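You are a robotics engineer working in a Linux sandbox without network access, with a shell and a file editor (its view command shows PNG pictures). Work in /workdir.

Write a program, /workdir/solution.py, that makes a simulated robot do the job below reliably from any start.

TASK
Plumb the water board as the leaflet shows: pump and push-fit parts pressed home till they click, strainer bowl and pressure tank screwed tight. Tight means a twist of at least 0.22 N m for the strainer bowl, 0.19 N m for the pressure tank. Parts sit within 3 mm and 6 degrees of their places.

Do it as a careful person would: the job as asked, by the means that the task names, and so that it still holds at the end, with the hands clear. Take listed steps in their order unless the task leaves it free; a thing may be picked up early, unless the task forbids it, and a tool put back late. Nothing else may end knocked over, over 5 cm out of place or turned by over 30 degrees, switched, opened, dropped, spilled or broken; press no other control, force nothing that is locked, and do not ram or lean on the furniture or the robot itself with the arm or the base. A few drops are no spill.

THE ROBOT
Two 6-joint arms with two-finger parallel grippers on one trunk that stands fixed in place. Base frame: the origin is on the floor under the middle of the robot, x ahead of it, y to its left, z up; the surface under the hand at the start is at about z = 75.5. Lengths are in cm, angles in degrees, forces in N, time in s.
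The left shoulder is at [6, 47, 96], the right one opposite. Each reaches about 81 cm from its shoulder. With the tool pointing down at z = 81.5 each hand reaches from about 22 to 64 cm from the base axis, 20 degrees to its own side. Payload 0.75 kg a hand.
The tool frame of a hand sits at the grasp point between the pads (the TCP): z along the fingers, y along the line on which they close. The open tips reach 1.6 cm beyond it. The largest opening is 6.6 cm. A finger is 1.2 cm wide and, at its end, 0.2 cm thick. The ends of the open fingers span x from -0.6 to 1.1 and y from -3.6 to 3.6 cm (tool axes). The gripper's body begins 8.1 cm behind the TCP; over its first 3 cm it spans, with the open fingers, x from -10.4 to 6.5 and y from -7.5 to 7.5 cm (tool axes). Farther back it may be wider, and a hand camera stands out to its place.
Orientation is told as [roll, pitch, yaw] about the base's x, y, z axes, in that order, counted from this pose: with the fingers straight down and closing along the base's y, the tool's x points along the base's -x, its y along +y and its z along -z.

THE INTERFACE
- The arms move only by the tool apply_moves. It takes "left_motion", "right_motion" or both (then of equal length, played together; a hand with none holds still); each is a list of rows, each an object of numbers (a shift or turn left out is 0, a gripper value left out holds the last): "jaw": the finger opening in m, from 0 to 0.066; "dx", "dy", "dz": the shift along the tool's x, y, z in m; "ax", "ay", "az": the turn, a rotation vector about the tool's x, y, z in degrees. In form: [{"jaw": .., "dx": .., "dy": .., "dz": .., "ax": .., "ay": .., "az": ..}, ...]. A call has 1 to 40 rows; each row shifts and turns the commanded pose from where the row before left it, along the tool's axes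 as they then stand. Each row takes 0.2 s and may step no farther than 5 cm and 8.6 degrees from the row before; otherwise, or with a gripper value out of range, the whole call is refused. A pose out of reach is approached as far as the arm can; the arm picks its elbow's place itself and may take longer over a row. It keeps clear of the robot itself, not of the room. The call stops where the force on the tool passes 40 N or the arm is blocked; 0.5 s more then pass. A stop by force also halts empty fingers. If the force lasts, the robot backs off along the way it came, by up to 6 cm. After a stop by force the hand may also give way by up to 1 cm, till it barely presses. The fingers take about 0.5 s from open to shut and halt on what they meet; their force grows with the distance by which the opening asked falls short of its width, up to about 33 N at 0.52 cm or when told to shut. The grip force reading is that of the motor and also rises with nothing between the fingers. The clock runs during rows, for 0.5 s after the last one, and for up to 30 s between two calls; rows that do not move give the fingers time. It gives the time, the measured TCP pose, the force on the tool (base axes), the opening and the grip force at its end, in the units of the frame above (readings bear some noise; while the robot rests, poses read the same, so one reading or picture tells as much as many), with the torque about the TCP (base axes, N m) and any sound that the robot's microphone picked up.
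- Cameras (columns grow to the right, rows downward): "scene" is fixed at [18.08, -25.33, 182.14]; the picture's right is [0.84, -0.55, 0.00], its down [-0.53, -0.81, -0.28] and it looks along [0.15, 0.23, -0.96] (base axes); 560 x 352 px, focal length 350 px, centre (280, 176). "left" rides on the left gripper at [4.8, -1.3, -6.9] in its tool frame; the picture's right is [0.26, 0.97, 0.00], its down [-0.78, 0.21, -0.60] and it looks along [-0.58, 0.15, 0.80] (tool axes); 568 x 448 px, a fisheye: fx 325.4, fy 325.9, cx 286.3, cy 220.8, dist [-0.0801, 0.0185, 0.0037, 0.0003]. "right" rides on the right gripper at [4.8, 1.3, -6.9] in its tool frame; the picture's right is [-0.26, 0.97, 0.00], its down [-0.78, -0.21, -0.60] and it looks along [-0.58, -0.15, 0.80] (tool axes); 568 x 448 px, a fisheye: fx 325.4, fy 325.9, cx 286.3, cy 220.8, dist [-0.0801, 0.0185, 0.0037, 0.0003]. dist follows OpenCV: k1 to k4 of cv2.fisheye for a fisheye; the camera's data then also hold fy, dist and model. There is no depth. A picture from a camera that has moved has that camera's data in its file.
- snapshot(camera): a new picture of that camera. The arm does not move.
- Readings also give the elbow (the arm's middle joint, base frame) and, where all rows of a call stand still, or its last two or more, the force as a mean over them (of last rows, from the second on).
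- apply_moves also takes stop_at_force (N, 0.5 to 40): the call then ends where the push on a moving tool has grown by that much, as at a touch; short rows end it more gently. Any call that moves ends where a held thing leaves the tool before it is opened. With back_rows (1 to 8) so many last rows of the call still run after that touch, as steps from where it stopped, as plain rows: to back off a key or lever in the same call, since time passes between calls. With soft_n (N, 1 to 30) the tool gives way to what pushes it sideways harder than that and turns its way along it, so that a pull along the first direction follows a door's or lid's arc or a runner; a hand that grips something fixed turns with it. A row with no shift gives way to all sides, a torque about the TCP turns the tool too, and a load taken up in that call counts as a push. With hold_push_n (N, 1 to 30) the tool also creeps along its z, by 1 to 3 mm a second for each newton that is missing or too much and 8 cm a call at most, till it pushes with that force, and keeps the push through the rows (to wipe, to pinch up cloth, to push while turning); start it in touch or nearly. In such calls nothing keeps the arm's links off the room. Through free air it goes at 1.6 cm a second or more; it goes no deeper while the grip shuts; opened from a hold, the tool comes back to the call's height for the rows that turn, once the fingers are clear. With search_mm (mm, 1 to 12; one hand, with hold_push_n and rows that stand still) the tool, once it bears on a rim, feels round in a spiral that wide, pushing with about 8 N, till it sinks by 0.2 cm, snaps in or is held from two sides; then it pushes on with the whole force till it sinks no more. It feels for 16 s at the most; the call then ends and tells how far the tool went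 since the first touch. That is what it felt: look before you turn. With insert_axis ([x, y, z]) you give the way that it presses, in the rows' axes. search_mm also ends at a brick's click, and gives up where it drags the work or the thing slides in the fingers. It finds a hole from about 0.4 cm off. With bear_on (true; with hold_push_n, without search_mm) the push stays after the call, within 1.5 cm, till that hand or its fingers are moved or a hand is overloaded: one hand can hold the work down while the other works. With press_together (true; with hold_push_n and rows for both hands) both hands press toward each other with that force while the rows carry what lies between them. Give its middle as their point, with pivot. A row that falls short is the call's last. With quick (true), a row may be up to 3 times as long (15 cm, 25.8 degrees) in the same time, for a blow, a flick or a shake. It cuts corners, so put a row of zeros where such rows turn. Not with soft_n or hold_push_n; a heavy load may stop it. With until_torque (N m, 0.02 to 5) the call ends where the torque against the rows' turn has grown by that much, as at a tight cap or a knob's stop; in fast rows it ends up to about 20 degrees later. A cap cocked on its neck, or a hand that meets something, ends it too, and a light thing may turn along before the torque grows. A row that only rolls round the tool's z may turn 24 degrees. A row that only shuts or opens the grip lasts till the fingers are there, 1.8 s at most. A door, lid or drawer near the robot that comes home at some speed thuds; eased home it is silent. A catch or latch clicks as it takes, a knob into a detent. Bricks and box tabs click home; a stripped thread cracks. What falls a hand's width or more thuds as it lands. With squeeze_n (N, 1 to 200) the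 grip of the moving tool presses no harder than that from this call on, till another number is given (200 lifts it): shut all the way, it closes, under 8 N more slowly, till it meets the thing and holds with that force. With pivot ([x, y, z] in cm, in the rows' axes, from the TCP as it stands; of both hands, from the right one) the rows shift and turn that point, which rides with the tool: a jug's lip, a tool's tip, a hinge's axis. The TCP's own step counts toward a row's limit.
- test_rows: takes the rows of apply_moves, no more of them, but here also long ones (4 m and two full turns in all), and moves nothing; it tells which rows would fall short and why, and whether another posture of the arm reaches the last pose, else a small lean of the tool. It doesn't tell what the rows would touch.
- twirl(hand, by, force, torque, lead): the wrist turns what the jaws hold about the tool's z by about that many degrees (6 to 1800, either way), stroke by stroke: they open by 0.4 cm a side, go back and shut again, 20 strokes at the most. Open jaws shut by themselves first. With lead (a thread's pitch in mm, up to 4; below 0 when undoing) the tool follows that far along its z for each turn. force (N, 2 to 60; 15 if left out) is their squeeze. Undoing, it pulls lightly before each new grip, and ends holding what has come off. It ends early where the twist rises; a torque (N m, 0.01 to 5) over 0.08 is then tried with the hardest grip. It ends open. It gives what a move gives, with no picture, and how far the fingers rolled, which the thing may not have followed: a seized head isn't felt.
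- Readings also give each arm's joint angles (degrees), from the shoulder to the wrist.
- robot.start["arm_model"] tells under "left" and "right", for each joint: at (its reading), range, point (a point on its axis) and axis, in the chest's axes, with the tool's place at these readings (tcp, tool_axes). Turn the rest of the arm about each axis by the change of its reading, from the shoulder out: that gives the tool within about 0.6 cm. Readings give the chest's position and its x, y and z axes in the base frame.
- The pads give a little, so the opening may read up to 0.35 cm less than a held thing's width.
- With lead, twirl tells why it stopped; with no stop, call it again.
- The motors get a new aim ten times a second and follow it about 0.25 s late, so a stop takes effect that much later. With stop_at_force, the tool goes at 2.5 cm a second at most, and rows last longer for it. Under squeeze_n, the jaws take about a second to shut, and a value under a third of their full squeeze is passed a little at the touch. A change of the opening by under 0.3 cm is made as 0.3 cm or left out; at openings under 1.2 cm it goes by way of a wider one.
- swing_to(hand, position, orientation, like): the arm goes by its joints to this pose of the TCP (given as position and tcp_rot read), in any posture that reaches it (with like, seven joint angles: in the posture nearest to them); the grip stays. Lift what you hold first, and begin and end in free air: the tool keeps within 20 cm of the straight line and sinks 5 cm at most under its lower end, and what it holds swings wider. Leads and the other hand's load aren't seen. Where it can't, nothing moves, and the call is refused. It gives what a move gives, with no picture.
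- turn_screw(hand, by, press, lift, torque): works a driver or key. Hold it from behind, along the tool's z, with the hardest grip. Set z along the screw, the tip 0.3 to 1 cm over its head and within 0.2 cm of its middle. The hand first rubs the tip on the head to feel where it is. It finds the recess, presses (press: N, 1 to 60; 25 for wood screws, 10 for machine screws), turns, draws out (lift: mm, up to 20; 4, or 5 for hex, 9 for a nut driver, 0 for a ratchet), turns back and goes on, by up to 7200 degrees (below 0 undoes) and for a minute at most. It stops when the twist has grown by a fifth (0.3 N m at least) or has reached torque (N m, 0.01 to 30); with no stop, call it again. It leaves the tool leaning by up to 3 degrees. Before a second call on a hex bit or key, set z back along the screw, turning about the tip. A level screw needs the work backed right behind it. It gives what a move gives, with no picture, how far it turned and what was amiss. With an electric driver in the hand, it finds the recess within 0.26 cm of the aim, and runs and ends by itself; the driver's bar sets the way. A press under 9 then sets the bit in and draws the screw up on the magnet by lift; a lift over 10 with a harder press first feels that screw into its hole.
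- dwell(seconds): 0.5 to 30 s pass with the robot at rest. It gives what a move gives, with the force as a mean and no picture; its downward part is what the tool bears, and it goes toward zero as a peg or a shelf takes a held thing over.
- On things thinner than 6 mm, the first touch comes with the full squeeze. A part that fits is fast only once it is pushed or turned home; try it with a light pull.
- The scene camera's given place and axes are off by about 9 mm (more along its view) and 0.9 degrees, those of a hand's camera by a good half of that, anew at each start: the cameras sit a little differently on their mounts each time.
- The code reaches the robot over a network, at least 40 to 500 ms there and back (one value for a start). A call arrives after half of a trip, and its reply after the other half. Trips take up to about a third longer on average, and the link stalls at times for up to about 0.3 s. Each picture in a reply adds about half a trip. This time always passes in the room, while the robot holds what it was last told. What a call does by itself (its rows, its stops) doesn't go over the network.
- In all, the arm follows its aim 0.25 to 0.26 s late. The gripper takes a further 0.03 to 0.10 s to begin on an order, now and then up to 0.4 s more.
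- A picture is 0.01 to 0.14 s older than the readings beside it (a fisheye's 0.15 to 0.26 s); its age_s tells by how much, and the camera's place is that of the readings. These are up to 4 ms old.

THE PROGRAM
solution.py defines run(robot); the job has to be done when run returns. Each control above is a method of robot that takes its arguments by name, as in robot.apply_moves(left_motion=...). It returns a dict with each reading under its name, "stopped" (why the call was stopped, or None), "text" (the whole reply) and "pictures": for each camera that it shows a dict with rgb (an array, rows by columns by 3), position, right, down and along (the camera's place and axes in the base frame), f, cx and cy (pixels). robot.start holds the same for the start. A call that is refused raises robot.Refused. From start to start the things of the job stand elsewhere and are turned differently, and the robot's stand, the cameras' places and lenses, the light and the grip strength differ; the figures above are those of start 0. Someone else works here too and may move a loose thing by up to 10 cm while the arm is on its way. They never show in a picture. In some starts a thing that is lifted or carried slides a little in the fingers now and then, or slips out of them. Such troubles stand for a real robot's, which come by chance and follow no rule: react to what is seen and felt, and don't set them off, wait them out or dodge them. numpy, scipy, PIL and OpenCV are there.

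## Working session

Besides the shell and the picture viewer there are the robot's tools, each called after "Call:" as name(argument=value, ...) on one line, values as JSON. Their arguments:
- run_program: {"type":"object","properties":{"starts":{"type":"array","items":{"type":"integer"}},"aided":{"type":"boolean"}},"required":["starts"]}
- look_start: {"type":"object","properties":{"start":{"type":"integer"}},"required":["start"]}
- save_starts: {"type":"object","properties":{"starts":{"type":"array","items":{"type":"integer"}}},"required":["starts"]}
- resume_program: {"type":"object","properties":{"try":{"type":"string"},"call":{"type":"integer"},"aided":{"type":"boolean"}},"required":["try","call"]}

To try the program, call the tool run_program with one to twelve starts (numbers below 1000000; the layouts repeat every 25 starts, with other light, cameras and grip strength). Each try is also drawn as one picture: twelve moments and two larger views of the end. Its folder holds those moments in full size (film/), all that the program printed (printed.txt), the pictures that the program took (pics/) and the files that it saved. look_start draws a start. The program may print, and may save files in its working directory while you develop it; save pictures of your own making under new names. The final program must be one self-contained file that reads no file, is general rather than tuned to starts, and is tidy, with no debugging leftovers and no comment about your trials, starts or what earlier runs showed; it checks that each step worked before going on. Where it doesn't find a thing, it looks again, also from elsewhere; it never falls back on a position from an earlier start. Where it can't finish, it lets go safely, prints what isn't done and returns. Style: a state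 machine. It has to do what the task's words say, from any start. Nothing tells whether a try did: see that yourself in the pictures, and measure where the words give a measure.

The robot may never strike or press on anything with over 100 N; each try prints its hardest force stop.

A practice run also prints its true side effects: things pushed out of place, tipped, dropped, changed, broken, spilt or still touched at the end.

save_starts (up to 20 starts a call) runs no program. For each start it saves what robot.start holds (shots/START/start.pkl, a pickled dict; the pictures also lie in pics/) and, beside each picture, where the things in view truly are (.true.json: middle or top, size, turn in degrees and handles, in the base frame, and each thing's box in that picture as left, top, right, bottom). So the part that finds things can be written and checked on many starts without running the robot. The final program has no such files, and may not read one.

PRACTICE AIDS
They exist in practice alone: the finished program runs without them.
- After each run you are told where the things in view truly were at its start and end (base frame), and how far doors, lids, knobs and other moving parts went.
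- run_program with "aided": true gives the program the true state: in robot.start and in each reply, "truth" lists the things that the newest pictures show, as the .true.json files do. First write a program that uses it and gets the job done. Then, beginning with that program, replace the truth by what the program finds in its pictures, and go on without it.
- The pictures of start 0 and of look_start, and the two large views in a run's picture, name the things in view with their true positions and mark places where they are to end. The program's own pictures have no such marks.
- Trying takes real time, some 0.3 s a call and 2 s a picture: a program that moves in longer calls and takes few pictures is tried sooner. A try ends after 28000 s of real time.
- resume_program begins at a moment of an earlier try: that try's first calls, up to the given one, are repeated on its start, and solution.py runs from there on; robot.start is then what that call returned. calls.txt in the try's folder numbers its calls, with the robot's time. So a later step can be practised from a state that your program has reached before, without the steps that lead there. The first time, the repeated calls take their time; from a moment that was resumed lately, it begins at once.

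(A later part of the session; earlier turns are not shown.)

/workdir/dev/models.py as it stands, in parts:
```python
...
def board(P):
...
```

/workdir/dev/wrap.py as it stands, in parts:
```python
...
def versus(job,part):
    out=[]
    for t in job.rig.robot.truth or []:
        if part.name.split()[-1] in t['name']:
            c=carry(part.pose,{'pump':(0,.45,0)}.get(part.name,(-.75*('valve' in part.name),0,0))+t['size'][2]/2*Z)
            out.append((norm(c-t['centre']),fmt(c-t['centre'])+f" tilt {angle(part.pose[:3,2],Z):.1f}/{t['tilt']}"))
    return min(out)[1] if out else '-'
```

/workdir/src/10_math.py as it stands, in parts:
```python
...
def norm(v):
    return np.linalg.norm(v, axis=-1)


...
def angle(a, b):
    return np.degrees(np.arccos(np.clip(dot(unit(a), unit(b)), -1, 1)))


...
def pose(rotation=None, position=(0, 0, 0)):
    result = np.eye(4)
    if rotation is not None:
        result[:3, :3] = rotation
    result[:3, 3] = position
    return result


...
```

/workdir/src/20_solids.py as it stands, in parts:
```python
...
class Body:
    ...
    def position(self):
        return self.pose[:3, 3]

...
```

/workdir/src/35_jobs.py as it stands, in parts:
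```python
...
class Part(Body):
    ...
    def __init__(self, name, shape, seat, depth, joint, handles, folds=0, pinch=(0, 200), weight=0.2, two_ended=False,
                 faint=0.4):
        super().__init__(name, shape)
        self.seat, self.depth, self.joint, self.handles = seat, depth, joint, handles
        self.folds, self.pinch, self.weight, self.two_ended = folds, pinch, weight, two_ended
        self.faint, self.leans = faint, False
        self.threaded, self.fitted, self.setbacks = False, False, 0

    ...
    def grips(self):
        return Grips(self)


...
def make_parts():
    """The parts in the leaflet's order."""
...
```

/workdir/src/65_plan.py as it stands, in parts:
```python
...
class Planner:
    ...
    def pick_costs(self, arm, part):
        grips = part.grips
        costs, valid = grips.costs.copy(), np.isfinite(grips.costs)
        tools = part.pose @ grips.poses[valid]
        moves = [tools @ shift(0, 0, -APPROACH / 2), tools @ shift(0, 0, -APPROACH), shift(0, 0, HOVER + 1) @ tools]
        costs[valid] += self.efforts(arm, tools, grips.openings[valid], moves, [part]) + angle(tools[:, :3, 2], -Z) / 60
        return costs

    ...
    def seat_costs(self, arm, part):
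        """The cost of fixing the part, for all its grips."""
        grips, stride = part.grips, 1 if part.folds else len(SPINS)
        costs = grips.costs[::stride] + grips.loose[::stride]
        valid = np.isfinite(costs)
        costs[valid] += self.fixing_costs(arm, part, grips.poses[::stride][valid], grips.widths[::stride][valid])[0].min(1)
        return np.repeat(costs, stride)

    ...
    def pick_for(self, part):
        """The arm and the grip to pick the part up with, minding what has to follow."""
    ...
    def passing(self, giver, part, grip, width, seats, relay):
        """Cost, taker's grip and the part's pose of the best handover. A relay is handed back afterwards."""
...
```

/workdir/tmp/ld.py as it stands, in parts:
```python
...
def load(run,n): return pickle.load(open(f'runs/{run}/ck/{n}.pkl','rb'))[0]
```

Call:
run_program(starts=[12,13,14,15,16,17,18,19,20,21,22,23], aided=true)

```text
start 12: the program ran to its end; ended at 55 s after 42 calls; force stops 0; side effects: none; picture: runs/033_start12/film.png
truly, at the start (base frame, cm): sealing ring middle [42.8, 34.2, 77.2], turned -86.0 degrees; strainer screen middle [54.2, 50.9, 76.0], turned -127.0 degrees; water pump middle [31.1, -33.1, 77.2], turned -88.0 degrees; strainer bowl middle [35.5, 37.2, 78.6], turned -86.0 degrees; long link pipe middle [43.5, -32.5, 77.0], turned -90.0 degrees; short link pipe middle [60.0, -12.1, 75.0], turned 167.0 degrees; pressure tank middle [56.0, -27.7, 79.0], turned -153.0 degrees; pressure gauge middle [29.8, 8.4, 76.4], turned 127.0 degrees; blanking stop middle [56.9, 20.6, 74.9], turned 111.0 degrees; riser pipe middle [51.1, 29.1, 77.5], turned -86.0 degrees; riser pipe middle [50.4, 39.4, 77.5], turned -86.0 degrees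; riser pipe middle [50.8, 34.3, 77.5], turned -86.0 degrees; blue-handled stop valve middle [58.1, 34.8, 79.0], turned -86.0 degrees; red-handled stop valve middle [58.5, 29.6, 79.0], turned -86.0 degrees; green-handled stop valve middle [57.8, 39.9, 79.0], turned -86.0 degrees; parts board middle [47.3, 34.0, 75.9], turned -86.0 degrees
truly, at the end (base frame, cm): sealing ring middle [42.8, 34.2, 77.2], turned -86.0 degrees; strainer screen middle [54.2, 50.9, 76.0], turned -127.0 degrees; water pump middle [31.1, -33.1, 77.2], turned -88.0 degrees; strainer bowl middle [35.5, 37.2, 78.6], turned -86.0 degrees; long link pipe middle [43.5, -32.5, 77.0], turned -90.0 degrees; short link pipe middle [60.0, -12.1, 75.0], turned 167.0 degrees; pressure tank middle [56.0, -27.7, 79.0], turned -153.0 degrees; pressure gauge middle [29.8, 8.4, 76.4], turned 127.0 degrees; blanking stop middle [56.9, 20.6, 74.9], turned 111.0 degrees; riser pipe middle [51.1, 29.1, 77.5], turned -86.0 degrees; riser pipe middle [50.4, 39.4, 77.5], turned -86.0 degrees; riser pipe middle [50.8, 34.3, 77.5], turned -86.0 degrees; blue-handled stop valve middle [58.1, 34.8, 79.0], turned -86.0 degrees; red-handled stop valve middle [58.5, 29.6, 79.0], turned -86.0 degrees; green-handled stop valve middle [57.8, 39.9, 79.0], turned -86.0 degrees; parts board middle [47.3, 34.0, 75.9], turned -86.0 degrees
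257 MB []

start 13: the program ran to its end; ended at 60 s after 42 calls; force stops 0; side effects: none; picture: runs/033_start13/film.png
truly, at the start (base frame, cm): sealing ring middle [43.0, 38.0, 77.2], turned -90.0 degrees; strainer screen middle [31.1, 16.7, 76.0], turned -34.0 degrees; water pump middle [33.8, -27.4, 77.2], turned 125.0 degrees; strainer bowl middle [36.0, 41.5, 78.6], turned -90.0 degrees; long link pipe middle [52.0, -33.5, 77.0], turned -77.0 degrees; short link pipe middle [62.7, -11.2, 76.6], turned 19.0 degrees; pressure tank middle [71.6, -32.7, 76.8], turned 7.0 degrees; pressure gauge middle [42.2, 52.3, 76.4], turned 134.0 degrees; blanking stop middle [71.1, 37.3, 74.9], turned 67.0 degrees; riser pipe middle [51.0, 32.3, 77.5], turned -90.0 degrees; riser pipe middle [51.0, 42.7, 77.5], turned -90.0 degrees; riser pipe middle [51.0, 37.5, 77.5], turned -90.0 degrees; blue-handled stop valve middle [58.3, 37.5, 79.0], turned -90.0 degrees; red-handled stop valve middle [58.3, 32.3, 79.0], turned -90.0 degrees; green-handled stop valve middle [58.3, 42.7, 79.0], turned -90.0 degrees; parts board middle [47.5, 37.5, 75.9], turned -90.0 degrees
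truly, at the end (base frame, cm): sealing ring middle [43.0, 38.0, 77.2], turned -90.0 degrees; strainer screen middle [31.1, 16.7, 76.0], turned -34.0 degrees; water pump middle [33.8, -27.4, 77.2], turned 125.0 degrees; strainer bowl middle [36.0, 41.5, 78.6], turned -90.0 degrees; long link pipe middle [52.0, -33.5, 77.0], turned -77.0 degrees; short link pipe middle [62.7, -11.2, 76.6], turned 19.0 degrees; pressure tank middle [71.6, -32.7, 76.8], turned 7.0 degrees; pressure gauge middle [42.2, 52.3, 76.4], turned 134.0 degrees; blanking stop middle [71.1, 37.3, 74.9], turned 67.0 degrees; riser pipe middle [51.0, 32.3, 77.5], turned -90.0 degrees; riser pipe middle [51.0, 42.7, 77.5], turned -90.0 degrees; riser pipe middle [51.0, 37.5, 77.5], turned -90.0 degrees; blue-handled stop valve middle [58.3, 37.5, 79.0], turned -90.0 degrees; red-handled stop valve middle [58.3, 32.3, 79.0], turned -90.0 degrees; green-handled stop valve middle [58.3, 42.7, 79.0], turned -90.0 degrees; parts board middle [47.5, 37.5, 75.9], turned -90.0 degrees
276 MB []

start 14: the program ran to its end; ended at 47 s after 42 calls; force stops 0; side effects: none; picture: runs/033_start14/film.png
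truly, at the start (base frame, cm): sealing ring middle [41.9, 36.3, 77.2], turned -88.0 degrees; strainer screen middle [31.5, 17.8, 76.0], turned -6.0 degrees; water pump middle [35.2, -34.1, 77.2], turned 146.0 degrees; strainer bowl middle [34.7, 39.5, 78.6], turned -88.0 degrees; long link pipe middle [52.9, -30.8, 77.0], turned -83.0 degrees; short link pipe middle [68.1, 10.4, 75.0], turned 171.0 degrees; pressure tank middle [72.4, -32.9, 76.8], turned -7.0 degrees; pressure gauge middle [31.6, 26.0, 76.4], turned -55.0 degrees; blanking stop middle [71.5, 31.5, 74.9], turned -119.0 degrees; riser pipe middle [50.1, 30.9, 77.5], turned -88.0 degrees; riser pipe middle [49.7, 41.2, 77.5], turned -88.0 degrees; riser pipe middle [49.9, 36.1, 77.5], turned -88.0 degrees; blue-handled stop valve middle [57.2, 36.3, 79.0], turned -88.0 degrees; red-handled stop valve middle [57.4, 31.1, 79.0], turned -88.0 degrees; green-handled stop valve middle [57.0, 41.5, 79.0], turned -88.0 degrees; parts board middle [46.4, 35.9, 75.9], turned -88.0 degrees
truly, at the end (base frame, cm): sealing ring middle [41.9, 36.3, 77.2], turned -88.0 degrees; strainer screen middle [31.5, 17.8, 76.0], turned -6.0 degrees; water pump middle [35.2, -34.1, 77.2], turned 146.0 degrees; strainer bowl middle [34.7, 39.5, 78.6], turned -88.0 degrees; long link pipe middle [52.9, -30.8, 77.0], turned -83.0 degrees; short link pipe middle [68.1, 10.4, 75.0], turned 171.0 degrees; pressure tank middle [72.4, -32.9, 76.8], turned -7.0 degrees; pressure gauge middle [31.6, 26.0, 76.4], turned -55.0 degrees; blanking stop middle [71.5, 31.5, 74.9], turned -119.0 degrees; riser pipe middle [50.1, 30.9, 77.5], turned -88.0 degrees; riser pipe middle [49.7, 41.2, 77.5], turned -88.0 degrees; riser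 pipe middle [49.9, 36.1, 77.5], turned -88.0 degrees; blue-handled stop valve middle [57.2, 36.3, 79.0], turned -88.0 degrees; red-handled stop valve middle [57.4, 31.1, 79.0], turned -88.0 degrees; green-handled stop valve middle [57.0, 41.5, 79.0], turned -88.0 degrees; parts board middle [46.4, 35.9, 75.9], turned -88.0 degrees
262 MB []

start 15: the program ran to its end; ended at 58 s after 42 calls; force stops 0; side effects: none; picture: runs/033_start15/film.png
truly, at the start (base frame, cm): sealing ring middle [43.6, 33.2, 77.2], turned -88.0 degrees; strainer screen middle [30.3, -13.9, 76.0], turned -129.0 degrees; water pump middle [35.6, -36.1, 77.2], turned -83.0 degrees; strainer bowl middle [36.5, 36.5, 78.6], turned -88.0 degrees; long link pipe middle [50.4, -39.1, 77.0], turned -72.0 degrees; short link pipe middle [66.6, -18.8, 75.0], turned -115.0 degrees; pressure tank middle [71.1, -38.6, 76.8], turned -7.0 degrees; pressure gauge middle [65.7, 15.4, 76.4], turned -69.0 degrees; blanking stop middle [76.0, 42.0, 74.9], turned 165.0 degrees; riser pipe middle [51.8, 27.7, 77.5], turned -88.0 degrees; riser pipe middle [51.5, 38.1, 77.5], turned -88.0 degrees; riser pipe middle [51.6, 32.9, 77.5], turned -88.0 degrees; blue-handled stop valve middle [59.0, 33.1, 79.0], turned -88.0 degrees; red-handled stop valve middle [59.1, 27.9, 79.0], turned -88.0 degrees; green-handled stop valve middle [58.8, 38.3, 79.0], turned -88.0 degrees; parts board middle [48.1, 32.8, 75.9], turned -88.0 degrees
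truly, at the end (base frame, cm): sealing ring middle [43.6, 33.2, 77.2], turned -88.0 degrees; strainer screen middle [30.3, -13.9, 76.0], turned -129.0 degrees; water pump middle [35.6, -36.1, 77.2], turned -83.0 degrees; strainer bowl middle [36.5, 36.5, 78.6], turned -88.0 degrees; long link pipe middle [50.4, -39.1, 77.0], turned -72.0 degrees; short link pipe middle [66.6, -18.8, 75.0], turned -115.0 degrees; pressure tank middle [71.1, -38.6, 76.8], turned -7.0 degrees; pressure gauge middle [65.7, 15.4, 76.4], turned -69.0 degrees; blanking stop middle [76.0, 42.0, 74.9], turned 165.0 degrees; riser pipe middle [51.8, 27.7, 77.5], turned -88.0 degrees; riser pipe middle [51.5, 38.1, 77.5], turned -88.0 degrees; riser pipe middle [51.6, 32.9, 77.5], turned -88.0 degrees; blue-handled stop valve middle [59.0, 33.1, 79.0], turned -88.0 degrees; red-handled stop valve middle [59.1, 27.9, 79.0], turned -88.0 degrees; green-handled stop valve middle [58.8, 38.3, 79.0], turned -88.0 degrees; parts board middle [48.1, 32.8, 75.9], turned -88.0 degrees
265 MB []

start 16: the program ran to its end; ended at 47 s after 42 calls; force stops 0; side effects: none; picture: runs/033_start16/film.png
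truly, at the start (base frame, cm): sealing ring middle [49.1, 37.8, 77.2], turned -93.0 degrees; strainer screen middle [32.8, 37.6, 76.0], turned 178.0 degrees; water pump middle [38.7, -31.5, 77.2], turned -83.0 degrees; strainer bowl middle [42.3, 41.6, 78.6], turned -93.0 degrees; long link pipe middle [67.7, -12.4, 75.0], turned 93.0 degrees; short link pipe middle [59.7, -31.6, 77.0], turned -84.0 degrees; pressure tank middle [71.7, -40.1, 76.8], turned -29.0 degrees; pressure gauge middle [31.9, 12.1, 76.4], turned -28.0 degrees; blanking stop middle [37.1, 24.0, 74.9], turned 11.0 degrees; riser pipe middle [56.8, 31.6, 77.5], turned -93.0 degrees; riser pipe middle [57.3, 42.0, 77.5], turned -93.0 degrees; riser pipe middle [57.1, 36.8, 77.5], turned -93.0 degrees; blue-handled stop valve middle [64.4, 36.5, 79.0], turned -93.0 degrees; red-handled stop valve middle [64.1, 31.3, 79.0], turned -93.0 degrees; green-handled stop valve middle [64.7, 41.7, 79.0], turned -93.0 degrees; parts board middle [53.6, 37.0, 75.9], turned -93.0 degrees
truly, at the end (base frame, cm): sealing ring middle [49.1, 37.8, 77.2], turned -93.0 degrees; strainer screen middle [32.8, 37.6, 76.0], turned 178.0 degrees; water pump middle [38.7, -31.5, 77.2], turned -83.0 degrees; strainer bowl middle [42.3, 41.6, 78.6], turned -93.0 degrees; long link pipe middle [67.7, -12.4, 75.0], turned 93.0 degrees; short link pipe middle [59.7, -31.6, 77.0], turned -84.0 degrees; pressure tank middle [71.7, -40.1, 76.8], turned -29.0 degrees; pressure gauge middle [31.9, 12.1, 76.4], turned -28.0 degrees; blanking stop middle [37.1, 24.0, 74.9], turned 11.0 degrees; riser pipe middle [56.8, 31.6, 77.5], turned -93.0 degrees; riser pipe middle [57.3, 42.0, 77.5], turned -93.0 degrees; riser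 pipe middle [57.1, 36.8, 77.5], turned -93.0 degrees; blue-handled stop valve middle [64.4, 36.5, 79.0], turned -93.0 degrees; red-handled stop valve middle [64.1, 31.3, 79.0], turned -93.0 degrees; green-handled stop valve middle [64.7, 41.7, 79.0], turned -93.0 degrees; parts board middle [53.6, 37.0, 75.9], turned -93.0 degrees
264 MB []

start 17: the program ran to its end; ended at 53 s after 42 calls; force stops 0; side effects: none; picture: runs/033_start17/film.png
truly, at the start (base frame, cm): sealing ring middle [45.2, 32.5, 77.2], turned -92.0 degrees; strainer screen middle [69.0, 12.7, 76.0], turned 162.0 degrees; water pump middle [40.7, -36.7, 77.2], turned -94.0 degrees; strainer bowl middle [38.3, 36.2, 78.6], turned -92.0 degrees; long link pipe middle [40.1, -21.6, 75.0], turned -31.0 degrees; short link pipe middle [70.8, -16.0, 75.0], turned 9.0 degrees; pressure tank middle [77.6, -34.3, 76.8], turned 15.0 degrees; pressure gauge middle [51.1, 45.3, 76.4], turned 164.0 degrees; blanking stop middle [36.8, 14.1, 74.9], turned -69.0 degrees; riser pipe middle [53.0, 26.5, 77.5], turned -92.0 degrees; riser pipe middle [53.3, 36.9, 77.5], turned -92.0 degrees; riser pipe middle [53.2, 31.7, 77.5], turned -92.0 degrees; blue-handled stop valve middle [60.5, 31.5, 79.0], turned -92.0 degrees; red-handled stop valve middle [60.4, 26.3, 79.0], turned -92.0 degrees; green-handled stop valve middle [60.7, 36.7, 79.0], turned -92.0 degrees; parts board middle [49.7, 31.8, 75.9], turned -92.0 degrees
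truly, at the end (base frame, cm): sealing ring middle [45.2, 32.5, 77.2], turned -92.0 degrees; strainer screen middle [69.0, 12.7, 76.0], turned 162.0 degrees; water pump middle [40.7, -36.7, 77.2], turned -94.0 degrees; strainer bowl middle [38.3, 36.2, 78.6], turned -92.0 degrees; long link pipe middle [40.1, -21.6, 75.0], turned -31.0 degrees; short link pipe middle [70.8, -16.0, 75.0], turned 9.0 degrees; pressure tank middle [77.6, -34.3, 76.8], turned 15.0 degrees; pressure gauge middle [51.1, 45.3, 76.4], turned 164.0 degrees; blanking stop middle [36.8, 14.1, 74.9], turned -69.0 degrees; riser pipe middle [53.0, 26.5, 77.5], turned -92.0 degrees; riser pipe middle [53.3, 36.9, 77.5], turned -92.0 degrees; riser pipe middle [53.2, 31.7, 77.5], turned -92.0 degrees; blue-handled stop valve middle [60.5, 31.5, 79.0], turned -92.0 degrees; red-handled stop valve middle [60.4, 26.3, 79.0], turned -92.0 degrees; green-handled stop valve middle [60.7, 36.7, 79.0], turned -92.0 degrees; parts board middle [49.7, 31.8, 75.9], turned -92.0 degrees
266 MB []

start 18: the program ran to its end; ended at 52 s after 42 calls; force stops 0; side effects: none; picture: runs/033_start18/film.png
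truly, at the start (base frame, cm): sealing ring middle [42.4, 18.4, 77.2], turned -88.0 degrees; strainer screen middle [59.6, 30.5, 76.0], turned 145.0 degrees; water pump middle [35.5, -44.5, 77.2], turned -83.0 degrees; strainer bowl middle [35.3, 21.7, 78.6], turned -88.0 degrees; long link pipe middle [47.7, -47.7, 77.0], turned -94.0 degrees; short link pipe middle [69.0, -42.9, 75.0], turned 32.0 degrees; pressure tank middle [72.6, -25.9, 76.8], turned 175.0 degrees; pressure gauge middle [41.9, 33.3, 76.4], turned -71.0 degrees; blanking stop middle [70.8, 17.1, 74.9], turned 68.0 degrees; riser pipe middle [50.6, 13.0, 77.5], turned -88.0 degrees; riser pipe middle [50.2, 23.4, 77.5], turned -88.0 degrees; riser pipe middle [50.4, 18.2, 77.5], turned -88.0 degrees; blue-handled stop valve middle [57.8, 18.5, 79.0], turned -88.0 degrees; red-handled stop valve middle [58.0, 13.3, 79.0], turned -88.0 degrees; green-handled stop valve middle [57.6, 23.7, 79.0], turned -88.0 degrees; parts board middle [46.9, 18.1, 75.9], turned -88.0 degrees
truly, at the end (base frame, cm): sealing ring middle [42.4, 18.4, 77.2], turned -88.0 degrees; strainer screen middle [59.6, 30.5, 76.0], turned 145.0 degrees; water pump middle [35.5, -44.5, 77.2], turned -83.0 degrees; strainer bowl middle [35.3, 21.7, 78.6], turned -88.0 degrees; long link pipe middle [47.7, -47.7, 77.0], turned -94.0 degrees; short link pipe middle [69.0, -42.9, 75.0], turned 32.0 degrees; pressure tank middle [72.6, -25.9, 76.8], turned 175.0 degrees; pressure gauge middle [41.9, 33.3, 76.4], turned -71.0 degrees; blanking stop middle [70.8, 17.1, 74.9], turned 68.0 degrees; riser pipe middle [50.6, 13.0, 77.5], turned -88.0 degrees; riser pipe middle [50.2, 23.4, 77.5], turned -88.0 degrees; riser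 pipe middle [50.4, 18.2, 77.5], turned -88.0 degrees; blue-handled stop valve middle [57.8, 18.5, 79.0], turned -88.0 degrees; red-handled stop valve middle [58.0, 13.3, 79.0], turned -88.0 degrees; green-handled stop valve middle [57.6, 23.7, 79.0], turned -88.0 degrees; parts board middle [53.6, -48.1, 75.1], turned -94.0 degrees
275 MB []

start 19: the program ran to its end; ended at 52 s after 42 calls; force stops 0; side effects: none; picture: runs/033_start19/film.png
truly, at the start (base frame, cm): sealing ring middle [44.4, 37.1, 77.2], turned -91.0 degrees; strainer screen middle [57.9, 54.6, 76.0], turned 132.0 degrees; water pump middle [42.4, -31.8, 77.2], turned 95.0 degrees; strainer bowl middle [37.5, 40.7, 78.6], turned -91.0 degrees; long link pipe middle [54.4, -30.2, 77.0], turned -88.0 degrees; short link pipe middle [58.2, -15.8, 76.6], turned 117.0 degrees; pressure tank middle [74.7, -31.9, 77.1], turned -60.0 degrees; pressure gauge middle [29.3, 12.9, 76.4], turned -43.0 degrees; blanking stop middle [29.2, 29.4, 74.9], turned -43.0 degrees; riser pipe middle [52.2, 31.2, 77.5], turned -91.0 degrees; riser pipe middle [52.5, 41.6, 77.5], turned -91.0 degrees; riser pipe middle [52.4, 36.4, 77.5], turned -91.0 degrees; blue-handled stop valve middle [59.7, 36.2, 79.0], turned -91.0 degrees; red-handled stop valve middle [59.6, 31.0, 79.0], turned -91.0 degrees; green-handled stop valve middle [59.8, 41.4, 79.0], turned -91.0 degrees; parts board middle [48.9, 36.5, 75.9], turned -91.0 degrees
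truly, at the end (base frame, cm): sealing ring middle [44.4, 37.1, 77.2], turned -91.0 degrees; strainer screen middle [57.9, 54.6, 76.0], turned 132.0 degrees; water pump middle [42.4, -31.8, 77.2], turned 95.0 degrees; strainer bowl middle [37.5, 40.7, 78.6], turned -91.0 degrees; long link pipe middle [54.4, -30.2, 77.0], turned -88.0 degrees; short link pipe middle [58.2, -15.8, 76.6], turned 117.0 degrees; pressure tank middle [74.7, -31.9, 77.1], turned -60.0 degrees; blanking stop middle [29.2, 29.4, 74.9], turned -43.0 degrees; riser pipe middle [52.2, 31.2, 77.5], turned -91.0 degrees; riser pipe middle [52.5, 41.6, 77.5], turned -91.0 degrees; riser pipe middle [52.4, 36.4, 77.5], turned -91.0 degrees; blue-handled stop valve middle [59.7, 36.2, 79.0], turned -91.0 degrees; red-handled stop valve middle [59.6, 31.0, 79.0], turned -91.0 degrees; green-handled stop valve middle [59.8, 41.4, 79.0], turned -91.0 degrees; parts board middle [48.9, 36.5, 75.9], turned -91.0 degrees; parts board middle [60.4, -30.0, 75.1], turned -88.0 degrees
258 MB []

start 20: the program ran to its end; ended at 61 s after 42 calls; force stops 0; side effects: none; picture: runs/033_start20/film.png
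truly, at the start (base frame, cm): sealing ring middle [43.0, 38.0, 77.2], turned -90.0 degrees; strainer screen middle [40.8, 53.7, 76.0], turned -140.0 degrees; water pump middle [37.0, -27.9, 77.2], turned -68.0 degrees; strainer bowl middle [36.0, 41.5, 78.6], turned -90.0 degrees; long link pipe middle [51.9, -32.8, 77.0], turned -78.0 degrees; short link pipe middle [66.1, -11.4, 75.0], turned 152.0 degrees; pressure tank middle [72.0, -35.2, 76.8], turned 1.0 degrees; pressure gauge middle [60.6, 50.4, 76.4], turned 171.0 degrees; blanking stop middle [31.4, 15.5, 74.9], turned -16.0 degrees; riser pipe middle [51.0, 32.3, 77.5], turned -90.0 degrees; riser pipe middle [51.0, 42.7, 77.5], turned -90.0 degrees; riser pipe middle [51.0, 37.5, 77.5], turned -90.0 degrees; blue-handled stop valve middle [58.3, 37.5, 79.0], turned -90.0 degrees; red-handled stop valve middle [58.3, 32.3, 79.0], turned -90.0 degrees; green-handled stop valve middle [58.3, 42.7, 79.0], turned -90.0 degrees; parts board middle [47.5, 37.5, 75.9], turned -90.0 degrees
truly, at the end (base frame, cm): sealing ring middle [43.0, 38.0, 77.2], turned -90.0 degrees; strainer screen middle [40.8, 53.7, 76.0], turned -140.0 degrees; water pump middle [37.0, -27.9, 77.2], turned -68.0 degrees; strainer bowl middle [36.0, 41.5, 78.6], turned -90.0 degrees; long link pipe middle [51.9, -32.8, 77.0], turned -78.0 degrees; short link pipe middle [66.1, -11.4, 75.0], turned 152.0 degrees; pressure tank middle [72.0, -35.2, 76.8], turned 1.0 degrees; pressure gauge middle [60.6, 50.4, 76.4], turned 171.0 degrees; blanking stop middle [31.4, 15.5, 74.9], turned -16.0 degrees; riser pipe middle [51.0, 32.3, 77.5], turned -90.0 degrees; riser pipe middle [51.0, 42.7, 77.5], turned -90.0 degrees; riser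 pipe middle [51.0, 37.5, 77.5], turned -90.0 degrees; blue-handled stop valve middle [58.3, 37.5, 79.0], turned -90.0 degrees; red-handled stop valve middle [58.3, 32.3, 79.0], turned -90.0 degrees; green-handled stop valve middle [58.3, 42.7, 79.0], turned -90.0 degrees; parts board middle [47.5, 37.5, 75.9], turned -90.0 degrees
264 MB []

start 21: the program ran to its end; ended at 55 s after 42 calls; force stops 0; side effects: none; picture: runs/033_start21/film.png
truly, at the start (base frame, cm): sealing ring middle [41.4, 17.8, 77.2], turned -85.0 degrees; strainer screen middle [70.8, -19.1, 76.0], turned 80.0 degrees; water pump middle [36.5, -48.3, 77.2], turned -90.0 degrees; strainer bowl middle [34.2, 20.7, 78.6], turned -85.0 degrees; long link pipe middle [51.0, -51.8, 77.0], turned -80.0 degrees; short link pipe middle [59.3, -45.8, 77.0], turned -80.0 degrees; pressure tank middle [71.1, -36.4, 76.8], turned 151.0 degrees; pressure gauge middle [68.1, 6.9, 76.4], turned -28.0 degrees; blanking stop middle [60.8, 31.7, 74.9], turned 49.0 degrees; riser pipe middle [49.9, 12.8, 77.5], turned -85.0 degrees; riser pipe middle [49.0, 23.2, 77.5], turned -85.0 degrees; riser pipe middle [49.4, 18.0, 77.5], turned -85.0 degrees; blue-handled stop valve middle [56.8, 18.6, 79.0], turned -85.0 degrees; red-handled stop valve middle [57.2, 13.4, 79.0], turned -85.0 degrees; green-handled stop valve middle [56.3, 23.8, 79.0], turned -85.0 degrees; parts board middle [45.9, 17.7, 75.9], turned -85.0 degrees
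truly, at the end (base frame, cm): sealing ring middle [41.4, 17.8, 77.2], turned -85.0 degrees; strainer screen middle [70.8, -19.1, 76.0], turned 80.0 degrees; water pump middle [36.5, -48.3, 77.2], turned -90.0 degrees; strainer bowl middle [34.2, 20.7, 78.6], turned -85.0 degrees; long link pipe middle [51.0, -51.8, 77.0], turned -80.0 degrees; short link pipe middle [59.3, -45.8, 77.0], turned -80.0 degrees; pressure tank middle [71.1, -36.4, 76.8], turned 151.0 degrees; pressure gauge middle [68.1, 6.9, 76.4], turned -28.0 degrees; blanking stop middle [60.8, 31.7, 74.9], turned 49.0 degrees; riser pipe middle [49.9, 12.8, 77.5], turned -85.0 degrees; riser pipe middle [49.0, 23.2, 77.5], turned -85.0 degrees; riser pipe middle [49.4, 18.0, 77.5], turned -85.0 degrees; blue-handled stop valve middle [56.8, 18.6, 79.0], turned -85.0 degrees; red-handled stop valve middle [57.2, 13.4, 79.0], turned -85.0 degrees; green-handled stop valve middle [56.3, 23.8, 79.0], turned -85.0 degrees; parts board middle [56.9, -50.8, 75.1], turned -80.0 degrees
282 MB []

start 22: the program ran to its end; ended at 57 s after 42 calls; force stops 0; side effects: none; picture: runs/033_start22/film.png
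truly, at the start (base frame, cm): sealing ring middle [43.0, 38.0, 77.2], turned -90.0 degrees; strainer screen middle [64.3, 21.9, 76.0], turned -146.0 degrees; water pump middle [35.4, -31.7, 77.2], turned 174.0 degrees; strainer bowl middle [36.0, 41.5, 78.6], turned -90.0 degrees; long link pipe middle [35.9, -17.1, 75.0], turned -28.0 degrees; short link pipe middle [64.9, -15.1, 75.0], turned 26.0 degrees; pressure tank middle [67.2, -29.8, 76.8], turned -5.0 degrees; pressure gauge middle [39.1, 54.2, 76.4], turned -74.0 degrees; blanking stop middle [62.8, 16.1, 74.9], turned -39.0 degrees; riser pipe middle [51.0, 32.3, 77.5], turned -90.0 degrees; riser pipe middle [51.0, 42.7, 77.5], turned -90.0 degrees; riser pipe middle [51.0, 37.5, 77.5], turned -90.0 degrees; blue-handled stop valve middle [58.3, 37.5, 79.0], turned -90.0 degrees; red-handled stop valve middle [58.3, 32.3, 79.0], turned -90.0 degrees; green-handled stop valve middle [58.3, 42.7, 79.0], turned -90.0 degrees; parts board middle [47.5, 37.5, 75.9], turned -90.0 degrees
truly, at the end (base frame, cm): sealing ring middle [43.0, 38.0, 77.2], turned -90.0 degrees; strainer screen middle [64.3, 21.9, 76.0], turned -146.0 degrees; water pump middle [35.4, -31.7, 77.2], turned 174.0 degrees; strainer bowl middle [36.0, 41.5, 78.6], turned -90.0 degrees; long link pipe middle [35.9, -17.1, 75.0], turned -28.0 degrees; short link pipe middle [64.9, -15.1, 75.0], turned 26.0 degrees; pressure tank middle [67.2, -29.8, 76.8], turned -5.0 degrees; pressure gauge middle [39.1, 54.2, 76.4], turned -74.0 degrees; blanking stop middle [62.8, 16.1, 74.9], turned -39.0 degrees; riser pipe middle [51.0, 32.3, 77.5], turned -90.0 degrees; riser pipe middle [51.0, 42.7, 77.5], turned -90.0 degrees; riser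 pipe middle [51.0, 37.5, 77.5], turned -90.0 degrees; blue-handled stop valve middle [58.3, 37.5, 79.0], turned -90.0 degrees; red-handled stop valve middle [58.3, 32.3, 79.0], turned -90.0 degrees; green-handled stop valve middle [58.3, 42.7, 79.0], turned -90.0 degrees; parts board middle [47.5, 37.5, 75.9], turned -90.0 degrees
274 MB []

start 23: the program ran to its end; ended at 51 s after 42 calls; force stops 0; side effects: none; picture: runs/033_start23/film.png
truly, at the start (base frame, cm): sealing ring middle [48.0, 33.0, 77.2], turned -90.0 degrees; strainer screen middle [48.7, 44.8, 76.0], turned -31.0 degrees; water pump middle [37.8, -33.0, 77.2], turned 90.0 degrees; strainer bowl middle [41.0, 36.5, 78.6], turned -90.0 degrees; long link pipe middle [52.5, -34.4, 77.0], turned -87.0 degrees; short link pipe middle [69.2, -18.5, 75.0], turned 147.0 degrees; pressure tank middle [62.7, -37.8, 81.9], turned -87.0 degrees; pressure gauge middle [41.4, 50.2, 76.4], turned 175.0 degrees; blanking stop middle [57.4, 22.1, 74.9], turned -141.0 degrees; riser pipe middle [56.0, 27.3, 77.5], turned -90.0 degrees; riser pipe middle [56.0, 37.7, 77.5], turned -90.0 degrees; riser pipe middle [56.0, 32.5, 77.5], turned -90.0 degrees; blue-handled stop valve middle [63.3, 32.5, 79.0], turned -90.0 degrees; red-handled stop valve middle [63.3, 27.3, 79.0], turned -90.0 degrees; green-handled stop valve middle [63.3, 37.7, 79.0], turned -90.0 degrees; parts board middle [58.5, -34.1, 75.1], turned -87.0 degrees
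truly, at the end (base frame, cm): sealing ring middle [48.0, 33.0, 77.2], turned -90.0 degrees; strainer screen middle [48.7, 44.8, 76.0], turned -31.0 degrees; water pump middle [37.8, -33.0, 77.2], turned 90.0 degrees; strainer bowl middle [41.0, 36.5, 78.6], turned -90.0 degrees; long link pipe middle [52.5, -34.4, 77.0], turned -87.0 degrees; short link pipe middle [69.2, -18.5, 75.0], turned 147.0 degrees; pressure tank middle [62.7, -37.8, 81.9], turned -87.0 degrees; pressure gauge middle [41.4, 50.2, 76.4], turned 175.0 degrees; blanking stop middle [57.4, 22.1, 74.9], turned -141.0 degrees; riser pipe middle [56.0, 27.3, 77.5], turned -90.0 degrees; riser pipe middle [56.0, 37.7, 77.5], turned -90.0 degrees; riser pipe middle [56.0, 32.5, 77.5], turned -90.0 degrees; blue-handled stop valve middle [63.3, 32.5, 79.0], turned -90.0 degrees; red-handled stop valve middle [63.3, 27.3, 79.0], turned -90.0 degrees; green-handled stop valve middle [63.3, 37.7, 79.0], turned -90.0 degrees; parts board middle [52.5, 32.5, 75.9], turned -90.0 degrees
283 MB []
```

```bash
cd /workdir && cat dev/tru.py tmp/p1.py tmp/ld.py tmp/lg.sh dev/S.py; nproc; free -m; tail -18 runs/033_start12/log.txt; cat shots/12/pics/*scene*.true.json | head -c 1500
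```

```text
from S import *
def poses_from(T):
    """name -> list of candidate poses"""
    out={}; ris=[]
    for t in T:
        n=t['name']; c=np.array(t['centre']); yw=t['yaw']; h=t['size'][2]/2
        up=lambda dy=90:shift(c)@turn(Z,yw+dy)@shift(0,0,-h)
        def any_(dy=90):
            if t['tilt']<3: return [up(dy)]
            return [shift(c)@turn(Z,yw+a)@turn(Y,t['tilt'])@shift(0,0,-h) for a in(90,0,180,270)]
        if n=='parts board': out['rack' if t['size'][1]>20 else 'holder']=[shift(c[0],c[1],76.2)@turn(Z,yw+90)]
        elif 'pump' in n: out['pump']=[up()@shift(0,-.45,0)]
        elif 'link' in n: k=n.split()[0]; out[k+' link']=any_(90 if k=='long' else 0)
        elif 'valve' in n: out[n.split('-')[0]+' valve']=[up()@shift(.75,0,0)]
        elif 'riser' in n: ris.append(up())
        elif n=='leaflet': out[n]=[shift(c[0],c[1],74)@turn(Z,yw+90)@shift(-9.65,0,0)]
        else: out[n.split()[-1]]=any_()
    if 'rack' in out:
        for p in ris:
            y=carry(inverse(out['rack'][0]),p[:3,3])[1]
            if abs(y)<7: out[('blue','green','red')[int(round(y/5.2))+1]+' riser']=[p]
    return out
import sys; sys.path.insert(0,'dev')
from S import *
def scene(s):
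    rig,e,V,T=pickle.load(open(f'tmp/sv{s}.pkl','rb')); b=e.board; F=pickle.load(open(f'tmp/fd{s}.pkl','rb'))
    for p in PARTS: p.pose=F.get(p.name)
    rig.bodies=[b,Body('wall',wall_shape(),b.pose),Body('rack',rack_shape(),F['rack']),Body('holder',holder_shape(),F['holder']),Body('leaflet',leaflet_shape(),F['leaflet'])]+PARTS
    return rig,e,Planner(rig,b)
PARTS=make_parts()
if __name__=='__main__':
  t=time.process_time()
  for p in PARTS: p.grips
  print('grips %.1f'%(time.process_time()-t))
  for s in eval(sys.argv[1]):
    rig,e,pl=scene(s); out=[]; t=time.process_time()
    for p in PARTS:
        try:
            arm,i=pl.pick_for(p); g=p.grips.poses[i]; c=pl.pick_costs(arm,p)[i]; sc=pl.seat_costs(arm,p)[i]
            o=f'{p.name[:7]}:{arm.side[0]} {c:.0f}'
            if np.isfinite(sc) and sc<25: o+=f'+{sc:.0f}/{angle(g[:3,2],-Z):.0f}'
            else:
                seats={a:pl.seat_costs(a,p) for a in rig.arms}
                h=pl.passing(arm,p,g,p.grips.widths[i],seats,False)
                o+=f'+{sc:.0f} H{h[0]:.0f}'+(f'/{angle(p.grips.poses[h[1]][:3,2],-Z):.0f}' if h[1] is not None else '')
            out.append(o)
        except Trouble as x: out.append(f'{p.name} FAIL')
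        p.pose=e.board.pose@p.seat
    print(s,e.board.position[:2].round(),'t%.0f'%(time.process_time()-t),' | '.join(out))
import sys; sys.path.insert(0,'dev')
from wrap import *
import types; m=types.ModuleType('exp'); sys.modules['exp']=m
class J(Job): pass
m.J=J
def load(run,n): return pickle.load(open(f'runs/{run}/ck/{n}.pkl','rb'))[0]
#!/bin/bash
# usage: lg.sh RUN [from] [to]
awk -v a=${2:-0} -v b=${3:-999999} '$1>=a && $1<=b' /workdir/runs/$1*/log.txt | grep -v "^ *[0-9]* \(settle\|creep\|anchor\) " | sed 's/ share=/ /; s/ step=/ /; s/\b0\.\([0-9]\)/.\1/g'
import os; os.environ['OPENBLAS_NUM_THREADS']='1'
import glob as _g
for _f in sorted(_g.glob('/workdir/src/*.py')): exec(compile(open(_f).read(),_f,'exec'))
import pickle,json,time,sys
from geo import save,tile,start,truth,calls
np.set_printoptions(precision=2,suppress=True,linewidth=200)
def draw(view,outlines,s=1,crop=None,flip=True,text=None):
    im=cv2.resize(view.rgb,None,fx=s,fy=s,interpolation=cv2.INTER_CUBIC)
    for o in outlines:
        if o.view is not view: continue
        f=getattr(o,'found',np.ones(len(o)))
        for p,k in zip(view.project(o.points()),f):
            cv2.circle(im,tuple(int(v) for v in ((p+.5)*s-.5)*16),16 if s>1.5 else 8,(0,255,0) if k>.5 else (255,0,255),-1,cv2.LINE_AA,4)
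    if crop is not None:
        c,r=crop; c=np.clip(c,r,view.size-r); im=im[int((c[1]-r)*s):int((c[1]+r)*s),int((c[0]-r)*s):int((c[0]+r)*s)]
    if flip and view.dist is not None: im=im[::-1,::-1].copy()
    if text is not None: cv2.putText(im,str(text),(4,18),0,.55,(255,255,0),2)
    return im
def render(view,bodies,step=1):
    u,v=np.meshgrid(np.arange(0,view.size[0],step),np.arange(0,view.size[1],step))
    d,c,t,i=cast(bodies+view.hand,view.position,view.rays(np.stack([u,v],-1).reshape(-1,2).astype(float)))
    return c.reshape(u.shape+(3,)).astype(np.uint8)
2
               total        used        free      shared  buff/cache   available
Mem:            3984         368        3378          13         463        3616
Swap:              0           0           0
  42 mount share=0.98 n=167 step=[-0.20 -0.27 0.33 -0.01 0.65 0.52] pic=1
  42 mount share=0.99 n=164 step=[-0.14 0.08 0.22 -0.15 -0.46 -0.06] pic=2
  42 == choose pump t=55.00 cpu=24.03 real=04:30:24
  42 pump [31.16 -33.04 77.44] False 
  42 screen [54.17 51.12 75.91] False 
  42 ring [42.79 34.34 76.92] False 
  42 bowl [35.49 37.43 79.07] False 
  42 short link [59.81 -11.76 74.95] False 
  42 long link [43.63 -32.26 77.37] False 
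  42 tank [56.25 -27.46 78.93] False 
  42 stop [56.55 20.65 74.78] False 
  42 gauge [29.83 8.62 76.73] False 
  42 green riser [50.75 34.45 78.93] False 
  42 red riser [50.39 39.63 78.83] False 
  42 blue riser [51.12 29.25 78.87] False 
  42 green valve [57.45 40.12 80.12] False 
  42 red valve [58.17 29.72 80.19] False 
  42 blue valve [57.85 34.92 80.15] False 
{"time_s": 0.0, "things": [{"name": "sealing ring", "centre": [42.8, 34.2, 77.2], "size": [5.0, 5.0, 0.4], "yaw": -86.0, "tilt": 0, "foot_top_z": [77.0, 77.4], "box": [270, 94, 283, 107]}, {"name": "strainer screen", "centre": [54.2, 50.9, 76.0], "size": [2.4, 2.4, 4.0], "yaw": -127.0, "tilt": 0, "foot_top_z": [74.0, 78.0], "box": [283, 49, 289, 60]}, {"name": "water pump", "centre": [31.1, -33.1, 77.2], "size": [15.6, 11.2, 6.4], "yaw": -88.0, "tilt": 0, "foot_top_z": [74.0, 80.4], "box": [310, 262, 344, 312]}, {"name": "strainer bowl", "centre": [35.5, 37.2, 78.6], "size": [5.2, 5.2, 4.8], "yaw": -86.0, "tilt": 0, "foot_top_z": [76.2, 81.0], "box": [249, 91, 263, 109]}, {"name": "long link pipe", "centre": [43.5, -32.5, 77.0], "size": [11.1, 2.1, 5.1], "yaw": -90.0, "tilt": 0, "foot_top_z": [74.5, 79.6], "box": [350, 253, 370, 285]}, {"name": "short link pipe", "centre": [60.0, -12.1, 75.0], "size": [2.1, 9.6, 5.1], "yaw": 167.0, "tilt": 90, "foot_top_z": [74.0, 76.1], "box": [363, 181, 383, 209]}, {"name": "pressure tank", "centre": [56.0, -27.7, 79.0], "size": [5.6, 5.6, 13.4], "yaw": -153.0, "tilt": 90, "foot_top_z": [76.1, 81.9], "box": [371, 224, 404, 255]}, {"name": "pressure gauge", "centre": [29.8, 8.4, 76.4], "size": [4.2, 4.2, 4.7], "yaw": 127.0, "tilt": 0, "foot_top_z": [74.0, 78.7], "box": [267, 169, 279, 182]}, {"name": "blanking stop", "centre": [56.9, 20.6, 74.9], "size": [1.8, 1.8, 3.3], "yaw":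 111.0, "tilt": 90, "foot_top_z": [73.8, 75.9], "box": [321, 116,
```

```bash
cd /workdir && cat > tmp/p2.py <<'EOF'
from ld import *
import glob
PARTS=make_parts()
def scene(s):
    f=sorted(glob.glob(f'runs/03*_start{s}/ck/42.pkl'))
    if not f: return None
    job=pickle.load(open(f[-1],'rb'))[0]
    for p,q in zip(job.parts,PARTS):
        for a,v in q.__dict__.items():
            if a not in('pose','fitted','leans','threaded','setbacks'): setattr(p,a,v)
        p.grips=q.grips
    return job
def tru(s): return json.load(open(glob.glob(f'shots/{s}/pics/*scene*.true.json')[0]))['things']
if __name__=='__main__':
  for s in eval(sys.argv[1]):
    job=scene(s)
    if job is None: continue
    rig,e,pl=job.rig,job.eyes,job.planner; out=[]; t=time.process_time()
    rig.robot=types.SimpleNamespace(truth=tru(s))
    errs=[]
    for p in job.parts:
        v=versus(job,p)
        if v!='-':
            d=np.array([float(x) for x in v[1:v.index(']')].split()]); a,b=map(float,v.split('tilt ')[1].split('/'))
            if norm(d)>0.6 or min(abs(a-b),abs(180-a-b))>4: errs.append(f'{p.name} {v}')
    for p in job.parts:
        try:
            arm,i=pl.pick_for(p); g=p.grips.poses[i]; c=pl.pick_costs(arm,p)[i]; sc=pl.seat_costs(arm,p)[i]
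            o=f'{p.name[:7]}:{arm.side[0]} {c:.0f}'
            if np.isfinite(sc) and sc<25: o+=f'+{sc:.0f}/{angle(g[:3,2],-Z):.0f}'
            else:
                seats={a:pl.seat_costs(a,p) for a in rig.arms}
                h=pl.passing(arm,p,g,p.grips.widths[i],seats,False)
                o+=f'+{sc:.0f} H{h[0]:.0f}'+(f'/{angle(p.grips.poses[h[1]][:3,2],-Z):.0f}' if h[1] is not None else '')
            out.append(o)
        except Trouble as x: out.append(f'{p.name} FAIL')
        p.pose=e.board.pose@p.seat
    print(s,e.board.position[:2].round(),'t%.0f'%(time.process_time()-t),' | '.join(out)); print('   ERR',errs)
EOF
(python3 tmp/p2.py '[0,2,4,6,12,13,14,15]' > tmp/o1 2>&1 &  python3 tmp/p2.py 'range(16,24)' > tmp/o2 2>&1; wait); cat tmp/o1 tmp/o2
```

```text
Traceback (most recent call last):
  File "/workdir/tmp/p2.py", line 22, in <module>
    v=versus(job,p)
  File "/workdir/dev/wrap.py", line 71, in versus
    c=carry(part.pose,{'pump':(0,.45,0)}.get(part.name,(-.75*('valve' in part.name),0,0))+t['size'][2]/2*Z)
  File "/workdir/src/10_math.py", line 79, in carry
    moved = points @ np.swapaxes(poses[..., :3, :3], -1, -2)
                                 ~~~~~^^^^^^^^^^^^^
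TypeError: 'NoneType' object is not subscriptable
16 [48. -0.] t7 pump:r 2+2/10 | screen:l 1+1/0 | ring FAIL | bowl:l 1+3/0 | short l:r 3+3/36 | long li:r 11+inf H14/10 | tank FAIL | stop:l 5+inf H17/10 | gauge:r 3+6/40 | green r:l 3+2/30 | red ris:l 2+2/20 | blue ri:l 1+2/10 | green v:l 2+2/30 | red val:l 3+2/20 | blue va:l 2+2/20
   ERR []
17 [53. -0.] t7 pump:r 2+3/20 | screen:l 10+4/50 | ring:l 6+4/0 | bowl:l 1+3/0 | short link FAIL | long li:r 4+inf H14/14 | tank FAIL | stop:l 4+inf H18/20 | gauge FAIL | green r:l 3+3/40 | red ris:l 3+3/30 | blue ri:l 2+2/20 | green v:l 3+3/40 | red val:l 3+2/30 | blue va:l 1+2/20
   ERR ['short link [2.78 0.18 -0.32] tilt 61.8/90']
18 [ 48. -16.] t12 pump:r 2+1/0 | screen:l 2+2/20 | ring:l 6+5/10 | bowl:l 1+5/10 | short l:r 7+inf Hinf | long li:r 2+2/0 | tank FAIL | stop FAIL | gauge FAIL | green r:l 4+11/60 | red ris:l 3+5/50 | blue ri:l 3+3/40 | green v:l 3+7/60 | red val:l 5+5/40 | blue va:l 2+4/30
   ERR ['screen [0.57 -0.55 0.05] tilt 0.0/0', 'ring [0.58 -0.52 -0.15] tilt 0.1/0', 'bowl [0.47 -0.45 0.00] tilt 0.0/0', 'short link [0.27 -0.75 -0.08] tilt 90.0/90', 'tank [0.18 -0.74 -0.05] tilt 90.1/90', 'stop [0.67 -0.76 -0.20] tilt 90.0/90', 'gauge [0.59 -0.47 -0.04] tilt 0.1/0', 'green riser [0.46 -0.51 -0.02] tilt 0.0/0', 'red riser [0.56 -0.51 -0.09] tilt 0.1/0', 'blue riser [0.41 -0.50 -0.04] tilt 0.1/0', 'green valve [0.46 -0.58 -0.10] tilt 0.2/0', 'red valve [0.42 -0.62 -0.20] tilt 0.3/0', 'blue valve [0.46 -0.60 -0.21] tilt 0.3/0']
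19 [48.  5.] t7 pump:r 2+3/22 | screen:l 1+1/0 | ring:l 5+4/0 | bowl:l 1+3/0 | short l:r 3+4/41 | long li:r 4+3/36 | tank FAIL | stop:l 5+inf H17/20 | gauge:l 3+4/40 | green r:l 2+2/20 | red ris:l 1+2/10 | blue ri:l 1+1/10 | green v:l 2+2/20 | red val:l 2+1/20 | blue va:l 1+1/10
   ERR ['pump [0.31 -0.51 0.08] tilt 0.0/0', 'tank [1.20 -0.22 -0.26] tilt 90.5/96']
20 [48.  5.] t7 pump:r 2+3/30 | screen:l 1+1/0 | ring:l 5+4/0 | bowl:l 1+3/0 | short link FAIL | long li:r 3+4/36 | tank FAIL | stop:l 4+inf H17/20 | gauge:l 2+5/30 | green r:l 2+2/20 | red ris:l 1+2/10 | blue ri:l 1+1/10 | green v:l 2+2/20 | red val:l 2+2/10 | blue va:l 1+1/10
   ERR []
21 [ 48. -15.] t6 pump:r 2+1/0 | screen:r 5+4/40 | ring:l 5+7/0 | bowl:l 1+4/10 | short l:r 2+2/10 | long li:r 2+2/0 | tank:r 6+8/50 | stop:l 8+inf H17/10 | gauge FAIL | green r:l 4+8/60 | red ris:l 3+5/40 | blue ri:l 3+3/40 | green v:l 4+7/60 | red val:l 4+5/40 | blue va:l 2+4/30
   ERR []
22 [49.  5.] t7 pump:r 2+3/22 | screen:l 2+3/30 | ring FAIL | bowl:l 1+3/0 | short link FAIL | long li:r 4+inf H13/10 | tank FAIL | stop FAIL | gauge:l 2+5/40 | green r:l 2+2/20 | red ris:l 1+2/10 | blue ri:l 1+1/10 | green v:l 2+2/20 | red val:l 2+1/20 | blue va:l 1+1/10
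   ERR ['pump [0.76 -0.41 0.14] tilt 0.1/0', 'screen [0.74 -0.36 -0.12] tilt 0.0/0', 'ring [0.86 -0.34 -0.24] tilt 0.1/0', 'bowl [0.74 -0.31 0.09] tilt 0.1/0', 'short link [0.81 -0.34 -0.02] tilt 90.1/90', 'long link [0.59 -0.44 0.03] tilt 90.0/90', 'tank [0.67 -0.41 -0.03] tilt 90.1/90', 'stop [0.76 -0.50 -0.15] tilt 87.4/90', 'gauge [0.85 -0.21 -0.04] tilt 2.9/0', 'green riser [0.88 -0.39 -0.15] tilt 0.1/0', 'red riser [0.79 -0.36 -0.15] tilt 0.0/0', 'blue riser [0.80 -0.38 -0.08] tilt 0.1/0', 'green valve [0.77 -0.37 -0.14] tilt 0.3/0', 'red valve [0.83 -0.44 -0.22] tilt 0.3/0', 'blue valve [0.87 -0.39 -0.27] tilt 0.4/0']
23 [54.  0.] t6 pump:r 2+3/22 | screen:l 1+1/0 | ring:l 6+4/0 | bowl:l 1+3/0 | short link FAIL | long li:r 3+4/31 | tank:r 2+7/30 | stop FAIL | gauge FAIL | green r:l 3+3/40 | red ris:l 3+3/30 | blue ri:l 2+2/20 | green v:l 3+3/40 | red val:l 3+3/30 | blue va:l 2+2/30
   ERR ['pump [0.66 -0.15 -0.02] tilt 0.0/0', 'ring [0.72 0.19 -0.25] tilt 0.1/0', 'bowl [0.71 0.26 -0.05] tilt 0.2/0', 'short link [0.89 0.31 -0.11] tilt 89.9/90', 'long link [0.77 0.22 -0.02] tilt 0.0/0', 'tank [0.58 0.15 0.04] tilt 0.2/0', 'stop [0.83 0.26 -0.21] tilt 90.0/90', 'gauge [0.50 0.42 -0.12] tilt 2.8/0', 'green riser [0.67 0.25 -0.12] tilt 0.0/0', 'red riser [0.57 0.26 -0.09] tilt 0.0/0', 'blue riser [0.67 0.26 -0.09] tilt 0.0/0', 'green valve [0.74 0.27 -0.32] tilt 0.3/0', 'red valve [0.69 0.28 -0.14] tilt 0.2/0', 'blue valve [0.64 0.24 -0.17] tilt 0.2/0']
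```

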